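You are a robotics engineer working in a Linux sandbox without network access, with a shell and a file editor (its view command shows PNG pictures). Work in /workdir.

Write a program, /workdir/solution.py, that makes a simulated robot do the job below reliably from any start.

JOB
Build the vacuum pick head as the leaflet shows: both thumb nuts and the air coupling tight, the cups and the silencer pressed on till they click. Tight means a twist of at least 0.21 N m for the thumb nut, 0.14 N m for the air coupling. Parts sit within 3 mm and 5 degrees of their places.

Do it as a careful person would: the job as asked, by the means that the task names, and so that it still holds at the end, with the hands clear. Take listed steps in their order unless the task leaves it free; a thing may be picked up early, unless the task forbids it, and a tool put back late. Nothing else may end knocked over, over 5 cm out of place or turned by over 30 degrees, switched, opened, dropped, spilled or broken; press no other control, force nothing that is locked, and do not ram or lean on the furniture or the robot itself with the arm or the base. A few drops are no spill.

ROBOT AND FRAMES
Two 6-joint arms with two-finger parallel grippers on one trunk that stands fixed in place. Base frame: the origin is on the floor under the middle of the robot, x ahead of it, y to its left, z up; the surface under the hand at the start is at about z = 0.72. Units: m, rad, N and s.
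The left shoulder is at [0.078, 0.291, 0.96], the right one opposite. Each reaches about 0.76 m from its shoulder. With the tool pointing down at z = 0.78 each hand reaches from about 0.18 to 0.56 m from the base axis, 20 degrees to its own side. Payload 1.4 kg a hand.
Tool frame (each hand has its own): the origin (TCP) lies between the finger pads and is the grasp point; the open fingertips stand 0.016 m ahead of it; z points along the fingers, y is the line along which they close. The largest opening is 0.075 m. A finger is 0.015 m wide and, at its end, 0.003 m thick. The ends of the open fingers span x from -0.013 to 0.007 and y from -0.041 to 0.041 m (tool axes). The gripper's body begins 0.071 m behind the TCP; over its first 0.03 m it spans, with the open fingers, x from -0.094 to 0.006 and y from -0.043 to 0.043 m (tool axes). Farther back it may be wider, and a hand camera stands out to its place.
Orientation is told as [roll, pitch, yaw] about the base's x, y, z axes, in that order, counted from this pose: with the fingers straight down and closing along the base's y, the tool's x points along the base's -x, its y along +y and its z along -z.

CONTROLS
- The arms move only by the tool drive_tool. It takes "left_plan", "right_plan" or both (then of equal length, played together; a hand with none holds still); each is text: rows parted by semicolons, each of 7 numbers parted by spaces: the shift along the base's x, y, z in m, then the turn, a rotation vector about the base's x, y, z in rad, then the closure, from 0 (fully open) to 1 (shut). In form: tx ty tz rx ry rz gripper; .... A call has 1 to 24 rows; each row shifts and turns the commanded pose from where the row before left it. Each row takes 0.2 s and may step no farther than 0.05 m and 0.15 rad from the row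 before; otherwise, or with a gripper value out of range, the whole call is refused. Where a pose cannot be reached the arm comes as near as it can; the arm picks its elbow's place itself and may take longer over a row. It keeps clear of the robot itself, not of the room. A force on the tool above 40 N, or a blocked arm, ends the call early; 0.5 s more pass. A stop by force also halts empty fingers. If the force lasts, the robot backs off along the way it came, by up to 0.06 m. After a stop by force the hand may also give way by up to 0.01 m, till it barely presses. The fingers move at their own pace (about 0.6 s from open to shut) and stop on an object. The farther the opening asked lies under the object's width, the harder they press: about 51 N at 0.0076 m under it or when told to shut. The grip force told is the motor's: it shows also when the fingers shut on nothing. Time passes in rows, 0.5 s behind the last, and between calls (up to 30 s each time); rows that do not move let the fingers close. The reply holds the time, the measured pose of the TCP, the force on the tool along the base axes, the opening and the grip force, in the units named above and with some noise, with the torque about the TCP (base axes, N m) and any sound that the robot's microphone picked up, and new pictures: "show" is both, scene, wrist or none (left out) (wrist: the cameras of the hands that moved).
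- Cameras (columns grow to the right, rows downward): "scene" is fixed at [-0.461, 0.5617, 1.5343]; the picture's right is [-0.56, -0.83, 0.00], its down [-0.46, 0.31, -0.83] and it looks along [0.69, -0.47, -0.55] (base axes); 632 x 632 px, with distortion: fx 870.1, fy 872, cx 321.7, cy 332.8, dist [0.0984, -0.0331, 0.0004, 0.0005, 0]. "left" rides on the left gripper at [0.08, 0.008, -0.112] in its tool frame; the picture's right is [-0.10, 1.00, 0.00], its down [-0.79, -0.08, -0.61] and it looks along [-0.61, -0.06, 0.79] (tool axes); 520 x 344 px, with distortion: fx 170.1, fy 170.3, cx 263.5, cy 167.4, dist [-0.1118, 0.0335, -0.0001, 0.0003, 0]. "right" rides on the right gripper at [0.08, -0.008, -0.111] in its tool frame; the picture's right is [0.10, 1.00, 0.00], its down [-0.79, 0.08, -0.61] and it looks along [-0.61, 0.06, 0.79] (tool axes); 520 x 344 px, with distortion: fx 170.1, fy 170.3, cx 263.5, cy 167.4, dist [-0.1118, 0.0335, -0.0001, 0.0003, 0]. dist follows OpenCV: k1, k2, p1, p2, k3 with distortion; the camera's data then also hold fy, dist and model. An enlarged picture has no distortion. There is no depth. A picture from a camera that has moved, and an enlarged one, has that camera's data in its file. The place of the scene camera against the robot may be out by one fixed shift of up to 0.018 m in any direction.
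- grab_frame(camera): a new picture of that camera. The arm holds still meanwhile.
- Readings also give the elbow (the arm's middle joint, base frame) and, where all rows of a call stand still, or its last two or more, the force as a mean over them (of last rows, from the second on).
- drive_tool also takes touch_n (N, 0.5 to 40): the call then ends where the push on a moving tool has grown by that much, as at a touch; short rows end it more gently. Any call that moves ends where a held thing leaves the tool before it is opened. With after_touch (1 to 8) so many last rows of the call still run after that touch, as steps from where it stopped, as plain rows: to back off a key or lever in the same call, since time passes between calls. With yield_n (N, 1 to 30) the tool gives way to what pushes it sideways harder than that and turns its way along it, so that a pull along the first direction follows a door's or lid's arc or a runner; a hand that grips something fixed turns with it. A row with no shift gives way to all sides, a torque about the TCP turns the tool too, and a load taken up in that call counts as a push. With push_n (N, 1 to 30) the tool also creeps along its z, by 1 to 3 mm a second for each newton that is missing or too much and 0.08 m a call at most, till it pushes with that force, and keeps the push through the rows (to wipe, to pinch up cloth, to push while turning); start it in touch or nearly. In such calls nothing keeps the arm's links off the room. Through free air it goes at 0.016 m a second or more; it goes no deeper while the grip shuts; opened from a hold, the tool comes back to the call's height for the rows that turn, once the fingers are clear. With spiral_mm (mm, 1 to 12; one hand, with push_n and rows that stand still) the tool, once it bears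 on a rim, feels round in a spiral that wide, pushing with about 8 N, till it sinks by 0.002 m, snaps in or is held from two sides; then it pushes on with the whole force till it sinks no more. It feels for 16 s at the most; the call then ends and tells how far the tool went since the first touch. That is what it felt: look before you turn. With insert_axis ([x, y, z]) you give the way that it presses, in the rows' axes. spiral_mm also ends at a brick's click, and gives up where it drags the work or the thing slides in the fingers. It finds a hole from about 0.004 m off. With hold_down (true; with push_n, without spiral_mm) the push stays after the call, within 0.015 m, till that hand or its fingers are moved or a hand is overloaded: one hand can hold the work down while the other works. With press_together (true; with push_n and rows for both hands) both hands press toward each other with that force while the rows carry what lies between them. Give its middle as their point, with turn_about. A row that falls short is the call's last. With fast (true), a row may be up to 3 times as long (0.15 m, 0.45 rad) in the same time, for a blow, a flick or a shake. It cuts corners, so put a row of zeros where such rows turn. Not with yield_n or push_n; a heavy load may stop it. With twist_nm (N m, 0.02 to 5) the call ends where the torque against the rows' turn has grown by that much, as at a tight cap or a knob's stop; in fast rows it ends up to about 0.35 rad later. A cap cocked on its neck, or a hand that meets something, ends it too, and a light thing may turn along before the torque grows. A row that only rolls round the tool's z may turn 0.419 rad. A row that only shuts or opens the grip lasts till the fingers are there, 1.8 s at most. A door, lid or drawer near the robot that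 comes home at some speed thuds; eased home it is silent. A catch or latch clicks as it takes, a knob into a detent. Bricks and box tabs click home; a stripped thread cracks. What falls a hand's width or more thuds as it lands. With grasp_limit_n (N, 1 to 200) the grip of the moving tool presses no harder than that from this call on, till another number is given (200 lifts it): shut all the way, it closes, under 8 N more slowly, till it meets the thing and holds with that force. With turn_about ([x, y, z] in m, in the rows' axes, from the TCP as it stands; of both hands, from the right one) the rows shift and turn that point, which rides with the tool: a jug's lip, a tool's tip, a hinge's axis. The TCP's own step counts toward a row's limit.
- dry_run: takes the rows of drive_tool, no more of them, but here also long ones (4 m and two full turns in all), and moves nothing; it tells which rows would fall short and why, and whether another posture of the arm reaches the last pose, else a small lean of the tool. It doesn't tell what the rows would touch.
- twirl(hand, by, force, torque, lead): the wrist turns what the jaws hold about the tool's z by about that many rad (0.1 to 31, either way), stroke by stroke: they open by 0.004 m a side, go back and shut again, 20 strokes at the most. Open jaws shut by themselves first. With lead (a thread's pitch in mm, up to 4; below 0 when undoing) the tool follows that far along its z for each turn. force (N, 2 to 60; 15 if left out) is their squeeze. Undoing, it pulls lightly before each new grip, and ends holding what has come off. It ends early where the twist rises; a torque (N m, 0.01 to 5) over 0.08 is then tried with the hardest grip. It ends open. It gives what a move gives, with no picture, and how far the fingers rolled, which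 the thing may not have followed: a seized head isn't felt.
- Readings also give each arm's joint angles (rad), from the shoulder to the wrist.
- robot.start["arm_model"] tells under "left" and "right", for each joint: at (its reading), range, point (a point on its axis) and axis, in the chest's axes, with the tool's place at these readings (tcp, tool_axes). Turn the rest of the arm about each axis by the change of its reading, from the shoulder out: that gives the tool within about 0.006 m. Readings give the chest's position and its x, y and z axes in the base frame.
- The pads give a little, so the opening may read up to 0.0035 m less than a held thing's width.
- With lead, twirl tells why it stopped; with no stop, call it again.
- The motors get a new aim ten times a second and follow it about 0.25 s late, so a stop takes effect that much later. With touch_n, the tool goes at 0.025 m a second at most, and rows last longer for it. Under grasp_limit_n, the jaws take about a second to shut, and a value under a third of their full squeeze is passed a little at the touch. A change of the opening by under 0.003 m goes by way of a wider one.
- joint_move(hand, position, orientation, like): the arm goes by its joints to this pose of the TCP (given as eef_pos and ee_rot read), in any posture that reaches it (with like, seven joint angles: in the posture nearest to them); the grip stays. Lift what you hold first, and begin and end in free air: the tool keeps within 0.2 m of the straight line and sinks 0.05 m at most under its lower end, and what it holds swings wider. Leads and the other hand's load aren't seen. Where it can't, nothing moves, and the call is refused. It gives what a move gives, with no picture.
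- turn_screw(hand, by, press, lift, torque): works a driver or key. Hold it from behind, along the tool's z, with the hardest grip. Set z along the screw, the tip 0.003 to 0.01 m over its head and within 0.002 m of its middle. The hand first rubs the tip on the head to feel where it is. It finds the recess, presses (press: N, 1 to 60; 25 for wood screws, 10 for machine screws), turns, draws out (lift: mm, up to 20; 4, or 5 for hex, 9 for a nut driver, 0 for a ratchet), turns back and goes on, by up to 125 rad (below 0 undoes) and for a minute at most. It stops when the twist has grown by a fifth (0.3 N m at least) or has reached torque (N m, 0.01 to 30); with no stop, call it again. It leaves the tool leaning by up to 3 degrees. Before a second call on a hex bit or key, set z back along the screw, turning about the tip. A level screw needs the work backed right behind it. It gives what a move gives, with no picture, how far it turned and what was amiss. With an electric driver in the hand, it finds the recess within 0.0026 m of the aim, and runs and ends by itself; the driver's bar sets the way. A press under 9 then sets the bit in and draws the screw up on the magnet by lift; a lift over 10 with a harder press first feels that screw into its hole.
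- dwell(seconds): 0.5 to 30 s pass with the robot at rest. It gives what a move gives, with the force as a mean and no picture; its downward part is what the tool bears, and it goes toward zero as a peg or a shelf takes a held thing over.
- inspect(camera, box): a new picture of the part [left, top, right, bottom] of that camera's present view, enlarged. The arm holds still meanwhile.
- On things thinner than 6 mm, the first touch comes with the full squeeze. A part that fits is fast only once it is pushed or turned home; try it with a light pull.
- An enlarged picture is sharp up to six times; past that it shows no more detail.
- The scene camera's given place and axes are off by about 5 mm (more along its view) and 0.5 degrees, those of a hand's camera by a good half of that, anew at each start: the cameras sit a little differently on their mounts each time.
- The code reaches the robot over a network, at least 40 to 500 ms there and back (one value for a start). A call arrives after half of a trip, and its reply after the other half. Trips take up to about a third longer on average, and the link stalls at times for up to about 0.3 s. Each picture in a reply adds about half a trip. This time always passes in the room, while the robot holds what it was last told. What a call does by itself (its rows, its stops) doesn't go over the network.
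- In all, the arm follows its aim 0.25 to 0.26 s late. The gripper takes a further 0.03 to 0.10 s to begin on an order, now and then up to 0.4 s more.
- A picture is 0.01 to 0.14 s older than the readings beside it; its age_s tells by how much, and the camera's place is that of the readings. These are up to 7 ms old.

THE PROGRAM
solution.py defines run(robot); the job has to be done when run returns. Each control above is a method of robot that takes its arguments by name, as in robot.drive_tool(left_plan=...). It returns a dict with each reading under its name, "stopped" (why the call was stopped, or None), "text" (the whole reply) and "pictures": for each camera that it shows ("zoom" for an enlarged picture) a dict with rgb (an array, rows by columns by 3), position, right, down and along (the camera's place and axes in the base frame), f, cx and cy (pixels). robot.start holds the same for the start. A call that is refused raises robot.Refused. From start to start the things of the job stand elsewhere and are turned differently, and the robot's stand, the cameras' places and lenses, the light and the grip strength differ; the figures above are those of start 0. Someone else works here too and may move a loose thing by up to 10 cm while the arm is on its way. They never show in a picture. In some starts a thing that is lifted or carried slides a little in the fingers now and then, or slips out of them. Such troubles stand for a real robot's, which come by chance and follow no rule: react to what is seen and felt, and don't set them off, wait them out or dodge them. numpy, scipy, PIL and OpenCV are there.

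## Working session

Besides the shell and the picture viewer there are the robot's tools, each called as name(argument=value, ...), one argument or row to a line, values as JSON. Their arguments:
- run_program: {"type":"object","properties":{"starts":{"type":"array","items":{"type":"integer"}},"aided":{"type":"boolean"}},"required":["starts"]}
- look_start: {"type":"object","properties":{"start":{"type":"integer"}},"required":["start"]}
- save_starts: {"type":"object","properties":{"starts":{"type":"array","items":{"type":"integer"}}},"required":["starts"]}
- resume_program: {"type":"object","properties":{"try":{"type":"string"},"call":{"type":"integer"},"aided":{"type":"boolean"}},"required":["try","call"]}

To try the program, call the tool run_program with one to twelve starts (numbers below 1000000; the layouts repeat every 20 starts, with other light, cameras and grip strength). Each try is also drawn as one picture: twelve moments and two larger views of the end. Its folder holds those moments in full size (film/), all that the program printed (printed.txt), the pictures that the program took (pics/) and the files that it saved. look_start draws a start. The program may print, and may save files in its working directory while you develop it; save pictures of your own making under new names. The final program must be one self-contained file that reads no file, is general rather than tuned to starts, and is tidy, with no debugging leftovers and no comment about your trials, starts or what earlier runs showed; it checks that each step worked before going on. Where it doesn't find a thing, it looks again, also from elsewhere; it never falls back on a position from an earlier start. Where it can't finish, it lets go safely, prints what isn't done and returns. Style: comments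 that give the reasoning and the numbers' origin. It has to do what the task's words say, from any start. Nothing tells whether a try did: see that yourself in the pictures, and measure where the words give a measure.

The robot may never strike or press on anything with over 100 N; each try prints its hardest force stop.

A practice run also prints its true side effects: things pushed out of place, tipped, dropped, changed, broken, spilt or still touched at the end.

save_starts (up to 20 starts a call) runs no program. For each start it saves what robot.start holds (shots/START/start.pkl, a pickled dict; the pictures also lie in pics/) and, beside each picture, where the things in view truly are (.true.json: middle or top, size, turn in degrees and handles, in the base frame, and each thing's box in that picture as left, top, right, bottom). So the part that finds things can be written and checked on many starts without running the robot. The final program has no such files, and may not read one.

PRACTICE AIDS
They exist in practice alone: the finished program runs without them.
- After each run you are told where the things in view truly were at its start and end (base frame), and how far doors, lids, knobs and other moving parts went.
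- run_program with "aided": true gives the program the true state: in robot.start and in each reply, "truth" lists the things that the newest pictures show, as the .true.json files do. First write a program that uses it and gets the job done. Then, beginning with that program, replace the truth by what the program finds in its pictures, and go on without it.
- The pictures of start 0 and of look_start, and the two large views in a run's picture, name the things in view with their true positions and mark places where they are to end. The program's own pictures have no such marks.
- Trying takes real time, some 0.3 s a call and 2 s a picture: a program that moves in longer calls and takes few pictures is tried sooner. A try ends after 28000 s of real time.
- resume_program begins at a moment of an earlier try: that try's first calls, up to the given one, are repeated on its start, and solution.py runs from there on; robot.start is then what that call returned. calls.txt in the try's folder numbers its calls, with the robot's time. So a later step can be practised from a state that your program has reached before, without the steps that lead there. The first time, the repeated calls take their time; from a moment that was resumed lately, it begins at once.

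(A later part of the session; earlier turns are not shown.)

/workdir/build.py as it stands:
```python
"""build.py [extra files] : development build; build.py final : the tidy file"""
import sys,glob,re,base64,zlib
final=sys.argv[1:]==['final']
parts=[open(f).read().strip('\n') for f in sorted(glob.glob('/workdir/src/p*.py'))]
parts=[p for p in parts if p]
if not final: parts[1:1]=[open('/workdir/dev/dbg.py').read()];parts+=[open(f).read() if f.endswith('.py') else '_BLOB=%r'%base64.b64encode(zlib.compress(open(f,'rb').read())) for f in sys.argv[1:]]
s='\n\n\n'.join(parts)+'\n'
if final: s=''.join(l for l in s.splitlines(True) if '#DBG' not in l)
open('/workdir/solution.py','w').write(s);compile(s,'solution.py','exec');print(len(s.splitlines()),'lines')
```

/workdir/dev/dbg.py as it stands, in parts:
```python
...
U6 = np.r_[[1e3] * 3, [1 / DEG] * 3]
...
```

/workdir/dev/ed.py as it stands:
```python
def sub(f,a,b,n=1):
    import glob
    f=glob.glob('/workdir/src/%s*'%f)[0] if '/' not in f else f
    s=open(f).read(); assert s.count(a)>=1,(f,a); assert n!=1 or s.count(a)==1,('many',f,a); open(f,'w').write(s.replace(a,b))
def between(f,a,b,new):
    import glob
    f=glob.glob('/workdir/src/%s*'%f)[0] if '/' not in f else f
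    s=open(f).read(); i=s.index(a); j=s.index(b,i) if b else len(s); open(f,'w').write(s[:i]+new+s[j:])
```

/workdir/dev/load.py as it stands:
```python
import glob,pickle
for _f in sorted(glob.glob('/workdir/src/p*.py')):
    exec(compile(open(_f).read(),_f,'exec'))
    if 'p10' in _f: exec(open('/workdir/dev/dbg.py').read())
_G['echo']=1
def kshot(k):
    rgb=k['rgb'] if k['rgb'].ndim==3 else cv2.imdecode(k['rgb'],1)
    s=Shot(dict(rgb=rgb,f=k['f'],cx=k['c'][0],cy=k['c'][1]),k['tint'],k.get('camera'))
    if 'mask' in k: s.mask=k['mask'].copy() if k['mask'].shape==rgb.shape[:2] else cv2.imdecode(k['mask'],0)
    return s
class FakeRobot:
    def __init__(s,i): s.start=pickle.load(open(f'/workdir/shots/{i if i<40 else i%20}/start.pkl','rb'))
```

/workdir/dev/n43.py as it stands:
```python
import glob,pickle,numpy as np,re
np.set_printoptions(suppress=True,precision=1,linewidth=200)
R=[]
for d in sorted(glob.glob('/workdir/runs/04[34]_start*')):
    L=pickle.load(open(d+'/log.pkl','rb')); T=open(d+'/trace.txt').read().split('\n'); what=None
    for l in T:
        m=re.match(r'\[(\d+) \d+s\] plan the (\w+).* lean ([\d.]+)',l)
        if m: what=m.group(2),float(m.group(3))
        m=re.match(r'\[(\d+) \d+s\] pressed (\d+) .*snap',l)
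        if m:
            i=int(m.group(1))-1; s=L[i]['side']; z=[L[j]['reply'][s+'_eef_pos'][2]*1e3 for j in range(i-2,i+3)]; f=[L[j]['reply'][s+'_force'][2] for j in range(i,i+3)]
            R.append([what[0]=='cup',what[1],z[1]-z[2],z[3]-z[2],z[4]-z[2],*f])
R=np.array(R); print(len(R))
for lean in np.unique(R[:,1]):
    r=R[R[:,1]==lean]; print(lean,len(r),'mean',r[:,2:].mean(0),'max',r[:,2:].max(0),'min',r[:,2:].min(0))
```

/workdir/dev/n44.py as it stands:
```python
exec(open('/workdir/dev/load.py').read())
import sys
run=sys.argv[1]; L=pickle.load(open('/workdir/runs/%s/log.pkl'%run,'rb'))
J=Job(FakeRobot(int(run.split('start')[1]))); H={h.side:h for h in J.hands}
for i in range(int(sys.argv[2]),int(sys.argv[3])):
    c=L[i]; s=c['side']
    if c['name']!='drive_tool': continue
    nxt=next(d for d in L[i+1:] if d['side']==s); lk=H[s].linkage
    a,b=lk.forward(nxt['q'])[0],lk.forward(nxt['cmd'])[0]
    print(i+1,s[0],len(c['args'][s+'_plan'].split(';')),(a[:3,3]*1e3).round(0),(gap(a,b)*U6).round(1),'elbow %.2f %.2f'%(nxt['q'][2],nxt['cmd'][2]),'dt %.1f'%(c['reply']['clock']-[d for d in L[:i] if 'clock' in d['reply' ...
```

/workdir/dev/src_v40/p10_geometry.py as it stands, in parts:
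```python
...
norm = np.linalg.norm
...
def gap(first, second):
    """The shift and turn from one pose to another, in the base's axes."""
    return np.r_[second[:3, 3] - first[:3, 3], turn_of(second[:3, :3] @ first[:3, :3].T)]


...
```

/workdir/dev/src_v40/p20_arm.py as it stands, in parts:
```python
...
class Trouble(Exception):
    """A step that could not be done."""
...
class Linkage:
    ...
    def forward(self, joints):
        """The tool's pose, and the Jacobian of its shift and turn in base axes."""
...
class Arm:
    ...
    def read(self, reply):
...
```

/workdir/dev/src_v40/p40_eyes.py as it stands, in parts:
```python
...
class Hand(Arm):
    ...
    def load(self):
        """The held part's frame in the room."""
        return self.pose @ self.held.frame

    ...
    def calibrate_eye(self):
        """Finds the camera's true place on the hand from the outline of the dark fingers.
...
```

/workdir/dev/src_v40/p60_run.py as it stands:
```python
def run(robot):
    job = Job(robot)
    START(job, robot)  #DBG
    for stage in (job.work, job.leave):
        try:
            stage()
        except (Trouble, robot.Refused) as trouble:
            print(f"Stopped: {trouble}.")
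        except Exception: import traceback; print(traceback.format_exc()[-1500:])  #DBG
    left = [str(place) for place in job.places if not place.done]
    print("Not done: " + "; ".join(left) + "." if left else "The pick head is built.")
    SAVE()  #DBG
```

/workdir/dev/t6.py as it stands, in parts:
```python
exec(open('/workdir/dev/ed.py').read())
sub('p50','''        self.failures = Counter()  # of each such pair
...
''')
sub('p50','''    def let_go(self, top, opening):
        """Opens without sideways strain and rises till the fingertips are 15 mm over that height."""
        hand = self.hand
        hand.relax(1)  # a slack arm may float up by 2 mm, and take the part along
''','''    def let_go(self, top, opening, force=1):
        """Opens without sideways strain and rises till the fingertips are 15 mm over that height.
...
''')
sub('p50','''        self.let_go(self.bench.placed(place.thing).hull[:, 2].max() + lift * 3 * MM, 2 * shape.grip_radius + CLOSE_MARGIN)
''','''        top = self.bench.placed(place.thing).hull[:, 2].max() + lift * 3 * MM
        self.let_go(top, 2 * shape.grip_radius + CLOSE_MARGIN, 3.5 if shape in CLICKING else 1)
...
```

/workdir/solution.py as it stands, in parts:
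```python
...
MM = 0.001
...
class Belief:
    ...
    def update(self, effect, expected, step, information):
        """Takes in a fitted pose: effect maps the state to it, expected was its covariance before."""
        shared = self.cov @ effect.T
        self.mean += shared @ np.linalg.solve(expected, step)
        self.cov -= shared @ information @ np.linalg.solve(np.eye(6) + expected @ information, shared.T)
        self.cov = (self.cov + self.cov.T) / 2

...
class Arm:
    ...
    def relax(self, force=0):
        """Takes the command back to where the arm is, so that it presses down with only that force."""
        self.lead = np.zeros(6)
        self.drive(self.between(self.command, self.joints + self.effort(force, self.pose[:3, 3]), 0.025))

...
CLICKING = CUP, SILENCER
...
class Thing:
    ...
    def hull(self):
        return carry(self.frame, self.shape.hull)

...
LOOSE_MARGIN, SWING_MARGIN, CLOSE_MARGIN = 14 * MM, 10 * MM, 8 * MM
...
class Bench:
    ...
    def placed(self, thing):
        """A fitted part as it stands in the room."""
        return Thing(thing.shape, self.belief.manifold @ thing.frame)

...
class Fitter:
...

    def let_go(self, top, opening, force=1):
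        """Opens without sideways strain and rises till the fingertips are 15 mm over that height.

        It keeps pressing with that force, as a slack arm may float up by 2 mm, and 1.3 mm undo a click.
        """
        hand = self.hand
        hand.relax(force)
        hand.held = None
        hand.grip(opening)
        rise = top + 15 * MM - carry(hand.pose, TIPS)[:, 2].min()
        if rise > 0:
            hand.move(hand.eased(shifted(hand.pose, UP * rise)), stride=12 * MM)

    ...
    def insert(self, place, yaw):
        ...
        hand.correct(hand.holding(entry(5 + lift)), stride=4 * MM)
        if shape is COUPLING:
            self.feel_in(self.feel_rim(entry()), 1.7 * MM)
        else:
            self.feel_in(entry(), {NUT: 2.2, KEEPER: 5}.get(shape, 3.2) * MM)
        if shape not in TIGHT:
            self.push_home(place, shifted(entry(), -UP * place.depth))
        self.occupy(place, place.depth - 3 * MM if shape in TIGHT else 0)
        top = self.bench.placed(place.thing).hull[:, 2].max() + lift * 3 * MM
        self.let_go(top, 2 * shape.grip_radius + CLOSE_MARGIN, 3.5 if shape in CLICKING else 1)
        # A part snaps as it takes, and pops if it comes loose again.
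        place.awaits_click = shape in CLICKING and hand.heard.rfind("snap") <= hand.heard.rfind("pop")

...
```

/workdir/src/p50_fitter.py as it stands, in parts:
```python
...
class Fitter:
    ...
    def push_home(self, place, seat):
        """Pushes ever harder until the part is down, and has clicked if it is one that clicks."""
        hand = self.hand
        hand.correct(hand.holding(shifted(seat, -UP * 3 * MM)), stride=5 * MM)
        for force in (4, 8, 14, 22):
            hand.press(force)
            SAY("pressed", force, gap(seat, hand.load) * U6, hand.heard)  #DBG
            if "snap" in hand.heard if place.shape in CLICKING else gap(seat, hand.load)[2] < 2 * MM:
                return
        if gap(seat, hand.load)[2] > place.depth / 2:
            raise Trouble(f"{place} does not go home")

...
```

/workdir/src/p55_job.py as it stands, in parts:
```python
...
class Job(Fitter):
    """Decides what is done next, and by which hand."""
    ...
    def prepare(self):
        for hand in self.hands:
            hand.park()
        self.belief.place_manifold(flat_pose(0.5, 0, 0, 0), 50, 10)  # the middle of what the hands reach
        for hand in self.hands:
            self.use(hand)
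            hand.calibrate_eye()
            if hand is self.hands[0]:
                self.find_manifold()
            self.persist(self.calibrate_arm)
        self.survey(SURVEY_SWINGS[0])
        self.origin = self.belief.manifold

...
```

```bash
cd /workdir; python3 dev/n44.py 045_start81 785 822; grep "^\[\(78\|79\|80\|81\)[0-9] " runs/045_start81/trace.txt | cut -c1-250; sed -n 790,812p runs/045_start81/calls.txt | cut -c1-200
```

```text
787 r 2 [ 441. -361.  783.] [-2.4  0.1 -2.4  0.4  0.  -0.2] elbow 2.28 2.29 dt 1.4
788 r 2 [ 439. -360.  766.] [-1.6 -0.9 -2.3  0.6  0.1 -0.3] elbow 2.30 2.30 dt 1.0
789 r 2 [ 440. -361.  760.] [-1.8  0.2 -2.4  0.7  0.1 -0.2] elbow 2.30 2.30 dt 1.0
790 r 2 [ 440. -361.  760.] [-1.8  0.1 -2.4  0.4  0.2 -0.3] elbow 2.30 2.30 dt 1.1
791 r 4 [ 436. -361.  779.] [ 1.8 -0.7  3.9  0.4 -0.6 -0.1] elbow 2.29 2.29 dt 1.4
792 r 2 [ 436. -359.  821.] [-0.1 -1.   3.3  0.2 -0.2 -0.4] elbow 2.24 2.24 dt 1.0
795 r 16 [514.  25. 841.] [-0.8  0.1 -3.   0.2  0.3 -0.1] elbow 1.29 1.30 dt 4.0
799 r 1 [514.  26. 831.] [-1.9  0.2 -3.5  0.1  0.4 -0.2] elbow 1.30 1.31 dt 1.1
800 r 2 [513.  26. 824.] [-0.5 -0.9 -1.5  0.4  0.1 -0.4] elbow 1.31 1.32 dt 1.0
801 r 1 [513.  26. 823.] [-0.8 -0.8 -3.1  0.5 -0.  -0.4] elbow 1.30 1.33 dt 0.8
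802 r 4 [513.  27. 817.] [-1.2 -1.4 -4.3  0.3  0.3 -0.5] elbow 1.33 1.34 dt 1.3
803 r 4 [514.  26. 813.] [-6.  -4.5 -6.2 -0.5  1.4 -0.5] elbow 1.34 1.35 dt 1.4
804 r 2 [514.  25. 812.] [-1.8 -0.5 -5.3  0.2  0.4 -0.3] elbow 1.34 1.35 dt 1.2
805 r 5 [513.  26. 811.] [-15.2 -12.4 -23.2  -2.8   3.8  -0.3] elbow 1.33 1.36 dt 1.6
806 r 1 [513.  27. 811.] [-13.2 -10.4 -20.8  -2.5   3.5  -0. ] elbow 1.33 1.35 dt 0.8
807 r 2 [513.  27. 811.] [0. 0. 0. 0. 0. 0.] elbow 1.33 1.33 dt 1.7
808 r 3 [500.  15. 817.] [14.2 10.9 26.3  0.1 -0.5  0. ] elbow 1.44 1.28 dt 1.2
811 r 14 [ 471. -309.  773.] [11.   8.  18.3  0.2  0.1  0. ] elbow 2.02 1.94 dt 5.1
814 r 1 [ 473. -305.  775.] [12.8 10.1 20.2  0.2 -0.   0.1] elbow 1.99 1.91 dt 1.1
815 r 1 [ 476. -300.  778.] [12.1  8.9 20.6  0.  -0.1  0.1] elbow 1.98 1.90 dt 0.8
816 r 1 [ 477. -300.  780.] [12.2  9.3 21.4 -0.1 -0.1  0.1] elbow 1.97 1.89 dt 0.8
817 r 2 [ 479. -300.  765.] [12.   9.7 19.2 -0.2 -0.2  0.2] elbow 1.97 1.90 dt 1.0
818 r 2 [ 479. -300.  760.] [11.9 10.5 18.2 -0.3 -0.2  0.2] elbow 1.97 1.90 dt 1.0
819 r 2 [ 480. -300.  760.] [11.6 10.3 18.3 -0.3 -0.1  0.2] elbow 1.97 1.90 dt 1.2
820 r 4 [ 474. -300.  779.] [16.   9.4 25.8 -0.2 -1.   0.1] elbow 1.97 1.88 dt 1.4
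821 r 2 [ 463. -307.  801.] [11.6  6.8 22.7  0.2  0.   0.1] elbow 2.01 1.92 dt 0.9
[782 1359s] lying 165/0.96 cup 0.77 [0.583 0.043 0.728] [-0.754  0.651  0.088] ['cup'] PIC
[782 1359s] stock stem:0 keeper:0 nut:0 cup:6 coupling:1 silencer:1 least 0.57 lying [('cup', array([0.58, 0.04, 0.73]), array([-0.75,  0.65,  0.09]))]
[782 1359s] plan the cup at -80 mm along the manifold right 1.90 [ 0.448 -0.364  0.747] [0. 0. 1.] -9.54 lean 32.00 14.00 15.00 roll 0.00
[786 1381s] part 173/0.97 cup [-2.4 -0.1 -0.1 -0.6  0.5  0. ] 
[786 1381s]    upended 0.25
[789 1384s] grip [ 0.025  0.001 -0.155]
[794 1389s] load 119/0.95 cup [ 0.9 -0.5 -0.3 -0.8  0.1  0. ] 
[797 1394s] load 122/0.97 cup [ 0.175  0.029 -0.101 -0.154 -0.121  0.   ] 
[798 1394s] man 334/0.91 0.00 [ 0.643  0.208  0.304  0.038 -0.074 -0.063] 
[803 1399s] in 0 (0.0 0.0 0.0|0.0) (-0.2 0.4 3.5|0.2) (0.4 0.8 -3.0|0.2) (0.3 0.5 -7.3|0.1)
[804 1401s] REPLY right None heard: snap
[805 1402s] pressed 4 [-0.3  0.3 -1.3 -0.1 -0.   0.3] snap
[807 1405s] REPLY right None right hand out of reach, approached as far as the arm can: row 1 (row 1: the arm can't take that pose from this posture; short by 0.0 m and 0.07 rad)
[810 1407s] man 290/0.90 0.00 [-0.367  0.372  0.651  0.101 -0.039 -0.061] 
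[810 1407s] seat 196/0.98 cup [-0.   0.2  0.  -1.   0.1 -0. ] 
[810 1407s] DONE the cup at -80 mm along the manifold 0.01 []
[810 1407s] plan the cup at -48 mm along the manifold right 1.90 [ 0.486 -0.304  0.747] [0. 0. 1.] -0.57 lean 24.00 14.00 15.00 roll 0.00
[813 1413s] part 149/0.95 cup [-2.6  0.7 -0.3 -0.4  0.2  0. ] 
[813 1413s]    upended 0.25
[818 1418s] grip [-0.5  0.9 -0.8]
790 1385.2 s drive_tool
791 1386.6 s drive_tool
792 1387.6 s drive_tool
793 1388.7 s dwell
794 1388.8 s inspect
795 1392.7 s drive_tool
796 1393.8 s dwell
797 1393.9 s inspect
798 1394.0 s inspect
799 1394.9 s drive_tool
800 1395.9 s drive_tool
801 1396.7 s drive_tool
802 1398.0 s drive_tool
803 1399.4 s drive_tool
804 1400.6 s drive_tool
805 1402.2 s drive_tool
806 1403.0 s drive_tool
807 1404.7 s drive_tool
808 1405.9 s drive_tool
809 1407.0 s dwell
810 1407.0 s inspect
811 1412.1 s drive_tool
812 1413.2 s dwell
```

```bash
cd /workdir; cat > dev/n45.py <<'EOF'
exec(open('/workdir/dev/load.py').read())
import sys,re
J=Job(FakeRobot(0))
for d in sorted(glob.glob('/workdir/runs/0[234]*_start*')):
    if not os.path.exists(d+'/trace.txt'): continue
    ev=[l for l in open(d+'/trace.txt') if 'out of reach' in l and 'REPLY' in l]
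    if not ev: continue
    L=pickle.load(open(d+'/log.pkl','rb')); H={h.side:h for h in Job(FakeRobot(int(d.split('start')[1]))).hands}
    for l in ev[:4]:
        i=int(l[1:].split()[0])-1; s=L[i]['side']; lk=H[s].linkage
        g=lambda c: (gap(lk.forward(c['q'])[0],lk.forward(c['cmd'])[0])*U6)
        later=[g(c) for c in L[i+1:i+60] if c['side']==s and c['name']=='dwell'][:4]
        before=[g(c) for c in L[max(0,i-60):i] if c['side']==s and c['name']=='dwell'][-4:]
        print(d[-11:],i,len(L[i]['args'][s+'_plan'].split(';')),'stopped' if L[i]['reply']['stopped'] else '',re.sub(r'.*as the arm can: ','',l.strip())[:130])
        if later and before: print('      lead before',np.median(before,0).round(0),'after',np.median(later,0).round(0))
EOF
sed -i '1a import os' dev/n45.py; python3 dev/n45.py | tail -60; sed -i "s/04\[34\]_start/045_start/" dev/n43.py; python3 dev/n43.py
```

```text
035_start35 1080 7  row 2 (row 2: joint 4 at its end (1 is at the shoulder); short by 0.025 m and 0.035 rad) | stops so far: 1, the hardest at 40 N
035_start35 1083 24  row 8 (row 8: joint 4 at its end (1 is at the shoulder); short by 0.003 m and 0.017 rad) | stops so far: 1, the hardest at 40 N
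043_start70 455 16  row 1 (row 1: the arm can't take that pose from this posture; short by 0.0 m and 0.052 rad)
045_start81 806 2  row 1 (row 1: the arm can't take that pose from this posture; short by 0.0 m and 0.07 rad)
      lead before [-1. -1. -0.  0. -0. -0.] after [12.  8. 20.  0.  0.  0.]
045_start81 1046 2  row 1 (row 1: the arm can't take that pose from this posture; short by 0.0 m and 0.07 rad)
      lead before [ 1.  1.  2. -0. -0. -0.] after [15.  7. 21.  0. -0.  0.]
38
0.0 7 mean [ 0.5  0.1 -2.2  4.1  2.   0.1] max [1.4 1.  1.8 6.3 3.6 1.3] min [ 0.1 -0.3 -7.5  2.9 -0.1 -2.1]
8.0 4 mean [ 0.8 -0.1 -2.3  4.3  3.8  0.6] max [1.4 0.  0.7 5.2 5.3 1.2] min [ 0.1 -0.1 -5.8  3.4  2.5  0. ]
16.0 2 mean [ 0.9  0.8 -2.6  2.8  2.8 -0.9] max [1.1 1.4 1.  3.6 4.3 0. ] min [ 0.7  0.3 -6.1  1.9  1.3 -1.9]
24.0 11 mean [ 1.6  0.8 -7.5  5.2  3.7  0.9] max [2.6 1.6 2.2 9.  9.  5.9] min [ -0.2   0.1 -23.3   2.2  -0.4  -3.1]
32.0 7 mean [ 0.9  0.3 -6.4  4.5  3.1  0.6] max [2.  1.2 1.7 8.2 8.  3.2] min [  0.1  -0.2 -15.1   2.3   0.4  -1.8]
40.0 6 mean [  0.9   0.1 -10.7   3.2   2.9   1.2] max [ 1.4  0.5 -6.6  4.5  3.8  2.6] min [  0.4  -0.3 -14.    1.    0.9   0.4]
46.0 1 mean [ 1.5  0.1 -7.8  5.   5.2  3.2] max [ 1.5  0.1 -7.8  5.   5.2  3.2] min [ 1.5  0.1 -7.8  5.   5.2  3.2]
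```

```bash
cd /workdir; python3 dev/n44.py 043_start70 450 466; echo; python3 dev/n44.py 035_start35 1076 1096; grep -l "out of reach" runs/*/printed.txt | head; python3 - <<'EOF'
exec(open('/workdir/dev/load.py').read())
G=[]
for d in sorted(glob.glob('/workdir/runs/044_start*')):
    L=pickle.load(open(d+'/log.pkl','rb')); H={h.side:h for h in Job(FakeRobot(int(d.split('start')[1]))).hands}
    for c in L:
        if c['name']=='inspect':
            lk=H[c['side']].linkage; g=gap(lk.forward(c['q'])[0],lk.forward(c['cmd'])[0])*U6; G.append([norm(g[:3]),norm(g[3:])])
print(len(G),np.percentile(G,[50,90,99,99.9,100],axis=0).T)
EOF
```

```text
451 l 2 [570. 188. 788.] [-0.6  0.1 -1.6 -0.1  0.2 -2.5] elbow 0.89 0.89 dt 1.2
452 l 2 [570. 188. 788.] [-0.6  0.2 -1.5 -0.1  0.3 -2.5] elbow 0.90 0.88 dt 1.2
453 l 2 [570. 188. 788.] [-0.5  0.3 -1.5 -0.1  0.3 -2.7] elbow 0.89 0.88 dt 1.2
454 l 2 [570. 188. 787.] [-0.5 -0.  -1.4 -0.2  0.2 -2.7] elbow 0.89 0.88 dt 1.2
455 l 2 [570. 188. 787.] [-0.5  0.1 -1.3 -0.1  0.2 -3.1] elbow 0.88 0.87 dt 1.2
456 l 16 [570. 188. 788.] [0. 0. 0. 0. 0. 0.] elbow 0.88 0.88 dt 2.0
457 l 13 [573. 183. 788.] [-0.3 -1.   0.4  0.2  0.2 -0. ] elbow 0.65 0.63 dt 3.5
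458 l 1 [573. 181. 787.] [ 0.3 -1.3  1.2  0.4 -0.  -0.2] elbow 0.64 0.62 dt 0.9
459 l 1 [572. 181. 788.] [ 0.7 -1.3  1.6  0.4 -0.1 -0.3] elbow 0.64 0.61 dt 1.0
460 l 1 [572. 180. 785.] [ 1.3 -0.4  4.3  0.1 -0.1 -0.1] elbow 0.64 0.61 dt 1.0
461 l 1 [574. 180. 788.] [ 0.4 -0.2  3.5  0.2  0.2 -0.1] elbow 0.64 0.60 dt 1.0
462 l 2 [573. 180. 789.] [ 0.6 -0.3  2.   0.  -0.3 -0.2] elbow 0.59 0.60 dt 1.4
463 l 2 [574. 181. 789.] [ 0.3 -0.5  2.  -0.1 -0.  -2.3] elbow 0.62 0.63 dt 1.2
464 l 2 [573. 181. 789.] [ 0.5 -0.3  1.9 -0.   0.4 -2.9] elbow 0.66 0.64 dt 1.2
465 l 2 [574. 181. 789.] [ 0.2  0.5  1.9 -0.1  0.3 -3.5] elbow 0.65 0.65 dt 1.2
466 l 1 [574. 181. 789.] [-2.2  0.3 -4.3  0.1  0.8 -0.1] elbow 0.67 0.66 dt 1.0

1077 l 4 [524.  73. 802.] [ 1.4 -0.8 41.8 -2.9  0.4  0.9] elbow 0.84 0.83 dt 1.3
1078 l 15 [357. 303. 798.] [0. 0. 0. 0. 0. 0.] elbow 1.22 1.22 dt 4.3
1079 l 1 [359. 303. 795.] [-2.1 -0.2  2.8 -0.1  0.8  0. ] elbow 1.22 1.22 dt 0.7
1080 l 4 [372. 299. 812.] [-12.2   3.   27.9  -0.5   2.7  -0.4] elbow 1.32 1.32 dt 1.4
1081 l 7 [378. 294. 835.] [0. 0. 0. 0. 0. 0.] elbow 1.34 1.34 dt 1.6
runs/035_start35/printed.txt
1538 [[ 3.61  6.52  9.94 13.86 14.98]
 [ 0.49  0.79  1.32  2.19  2.29]]Traceback (most recent call last):
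  File "/workdir/dev/n44.py", line 8, in <module>
    nxt=next(d for d in L[i+1:] if d['side']==s); lk=H[s].linkage
StopIteration
```

```bash
cd /workdir; cat > dev/t7.py <<'EOF'
exec(open('/workdir/dev/ed.py').read())
sub('p50','''    def let_go(self, top, opening, force=1):
        """Opens without sideways strain and rises till the fingertips are 15 mm over that height.

        It keeps pressing with that force, as a slack arm may float up by 2 mm, and 1.3 mm undo a click.
        """
        hand = self.hand
        hand.relax(force)
''','''    def let_go(self, top, opening):
        """Opens without sideways strain and rises till the fingertips are 15 mm over that height."""
        hand = self.hand
        hand.relax(1)  # with less the arm may float up and take the part along, with more it dives as it opens
''')
sub('p50','''        top = self.bench.placed(place.thing).hull[:, 2].max() + lift * 3 * MM
        self.let_go(top, 2 * shape.grip_radius + CLOSE_MARGIN, 3.5 if shape in CLICKING else 1)
''','''        self.let_go(self.bench.placed(place.thing).hull[:, 2].max() + lift * 3 * MM, 2 * shape.grip_radius + CLOSE_MARGIN)
''')
EOF
python3 dev/t7.py; python3 build.py final; cp -r src dev/src_v41; python3 -m pyflakes solution.py 2>&1 | head; cat > dev/unused.py <<'EOF'
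import ast,re,collections
s=open('/workdir/solution.py').read(); t=ast.parse(s)
loads=collections.Counter(); stores={}
for n in ast.walk(t):
    if isinstance(n,ast.Name): (loads.update([n.id]) if isinstance(n.ctx,ast.Load) else stores.setdefault(n.id,n.lineno))
    elif isinstance(n,ast.Attribute): (loads.update([n.attr]) if isinstance(n.ctx,ast.Load) else stores.setdefault(n.attr,n.lineno))
    elif isinstance(n,(ast.FunctionDef,ast.ClassDef)): stores.setdefault(n.name,n.lineno)
    elif isinstance(n,ast.alias): stores.setdefault(n.asname or n.name,0)
    elif isinstance(n,ast.arg): stores.setdefault(n.arg,n.lineno)
print('never read:',{k:v for k,v in stores.items() if not loads[k]})
import builtins
print('never set:',[n.id for n in ast.walk(t) if isinstance(n,ast.Name) and isinstance(n.ctx,ast.Load) and n.id not in stores and not hasattr(builtins,n.id)])
for f in ast.walk(t):
    if isinstance(f,ast.FunctionDef):
        L={n.id for n in ast.walk(f) if isinstance(n,ast.Name) and isinstance(n.ctx,ast.Load)}
        u=[n.id for n in ast.walk(f) if isinstance(n,ast.Name) and isinstance(n.ctx,ast.Store) and n.id not in L and n.id!='_']+[a.arg for a in f.args.args if a.arg not in L and a.arg!='self']
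        if u: print(f.name,f.lineno,u)
print('longest',sorted(map(len,s.splitlines()))[-8:])
EOF
python3 dev/unused.py; grep -n -i "DBG\|trial\|start [0-9]\|truth\|open(\|earlier\|so far\|runs\b" solution.py; awk 'length>130' solution.py | wc -l; awk 'length>120' solution.py | wc -l
```

```text
2322 lines
python3.13: No module named pyflakes
never read: {'__str__': 1503, '_': 191}
never set: ['trouble', 'trouble']
longest [130, 130, 132, 132, 132, 133, 133, 134]
399:        """A short step to the pose, with the command leading by what the joints have trailed so far.
708:        runs = np.diff(corners, axis=0)
709:        faces = unit(np.c_[runs[:, 1], -runs[:, 0]])  # outward normals, as (radial, axial)
712:        for i, ((radial, axial), run) in enumerate(zip(faces, runs)):
724:            if i and runs[i - 1, 0] * run[1] > runs[i - 1, 1] * run[0]:
815:        """The holes and the outline, which runs along the foot of those sides that face the eye."""
1942:        """Runs a part down its thread in strokes from the first of the yaws to the last, and tightens it.
6
32
```

```bash
cd /workdir; cat > dev/t8.py <<'EOF'
exec(open('/workdir/dev/ed.py').read())
sub('p50','''        if gap(seat, hand.load)[2] > place.depth / 2:
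            raise Trouble(f"{place} does not go home")''','''        if place.shape in CLICKING or gap(seat, hand.load)[2] > place.depth / 2:
            raise Trouble(f"{place} does not go home")''')
sub('p60','''        except (Trouble, robot.Refused) as trouble:
            print(f"Stopped: {trouble}.")
        except Exception: import traceback; print(traceback.format_exc()[-1500:])  #DBG
''','''        except Exception as trouble:  # whatever has gone wrong, the hands must still let go and get clear
            print(f"Stopped: {trouble}.")
            import traceback; print(traceback.format_exc()[-1500:])  #DBG
''')
sub('p55','''            hand.calibrate_eye()
''','''            hand.calibrate_eye()
''')
EOF
python3 dev/t8.py; python3 build.py; grep -h "\] eye" runs/04[2-5]_start*/trace.txt | awk '{print $4}' | cut -d/ -f2 | sort -n | head -5 | xargs; grep -h "stock" runs/04[45]_start*/trace.txt | cut -c1-90 | head -30
```

```text
2416 lines
0.98 0.99 0.99 0.99 0.99
[98 145s] stock stem:6 keeper:1 nut:2 cup:6 coupling:1 silencer:1 least 0.65 lying []
[103 146s] stock stem:6 keeper:1 nut:2 cup:6 coupling:1 silencer:1 least 0.62 lying [('cup
[94 145s] stock stem:6 keeper:1 nut:2 cup:6 coupling:1 silencer:1 least 0.59 lying []
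[95 134s] stock stem:6 keeper:1 nut:2 cup:6 coupling:1 silencer:1 least 0.63 lying []
[94 126s] stock stem:6 keeper:1 nut:2 cup:6 coupling:1 silencer:1 least 0.59 lying []
[94 136s] stock stem:6 keeper:1 nut:2 cup:6 coupling:1 silencer:1 least 0.63 lying []
[95 122s] stock stem:6 keeper:1 nut:2 cup:6 coupling:1 silencer:1 least 0.64 lying []
[110 187s] stock stem:6 keeper:1 nut:2 cup:6 coupling:1 silencer:1 least 0.64 lying [('ste
[1101 1975s] stock stem:0 keeper:0 nut:0 cup:0 coupling:0 silencer:1 least 1.00 lying [('s
[105 179s] stock stem:6 keeper:1 nut:2 cup:6 coupling:1 silencer:1 least 0.55 lying [('ste
[94 118s] stock stem:6 keeper:1 nut:2 cup:6 coupling:1 silencer:1 least 0.65 lying []
[94 156s] stock stem:6 keeper:1 nut:2 cup:6 coupling:1 silencer:1 least 0.66 lying []
[94 139s] stock stem:6 keeper:1 nut:2 cup:6 coupling:1 silencer:1 least 0.70 lying []
[94 118s] stock stem:6 keeper:1 nut:2 cup:6 coupling:1 silencer:1 least 0.62 lying []
[96 120s] stock stem:6 keeper:1 nut:2 cup:6 coupling:1 silencer:1 least 0.50 lying []
[391 500s] stock stem:0 keeper:0 nut:2 cup:6 coupling:1 silencer:1 least 0.47 lying []
[782 1359s] stock stem:0 keeper:0 nut:0 cup:6 coupling:1 silencer:1 least 0.57 lying [('cu
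[910 1543s] stock stem:0 keeper:0 nut:0 cup:5 coupling:1 silencer:1 least 0.51 lying [('cu
[103 135s] stock stem:6 keeper:1 nut:2 cup:6 coupling:1 silencer:1 least 0.62 lying []
[708 1239s] stock stem:0 keeper:0 nut:0 cup:5 coupling:1 silencer:1 least 0.63 lying []
[1177 2092s] stock stem:0 keeper:0 nut:0 cup:0 coupling:0 silencer:1 least 1.00 lying []
[94 138s] stock stem:6 keeper:1 nut:2 cup:6 coupling:1 silencer:1 least 0.62 lying []
[943 1676s] stock stem:0 keeper:0 nut:0 cup:1 coupling:1 silencer:1 least 0.63 lying [('cu
[1078 1893s] stock stem:0 keeper:0 nut:0 cup:1 coupling:1 silencer:1 least 0.74 lying [('c
```

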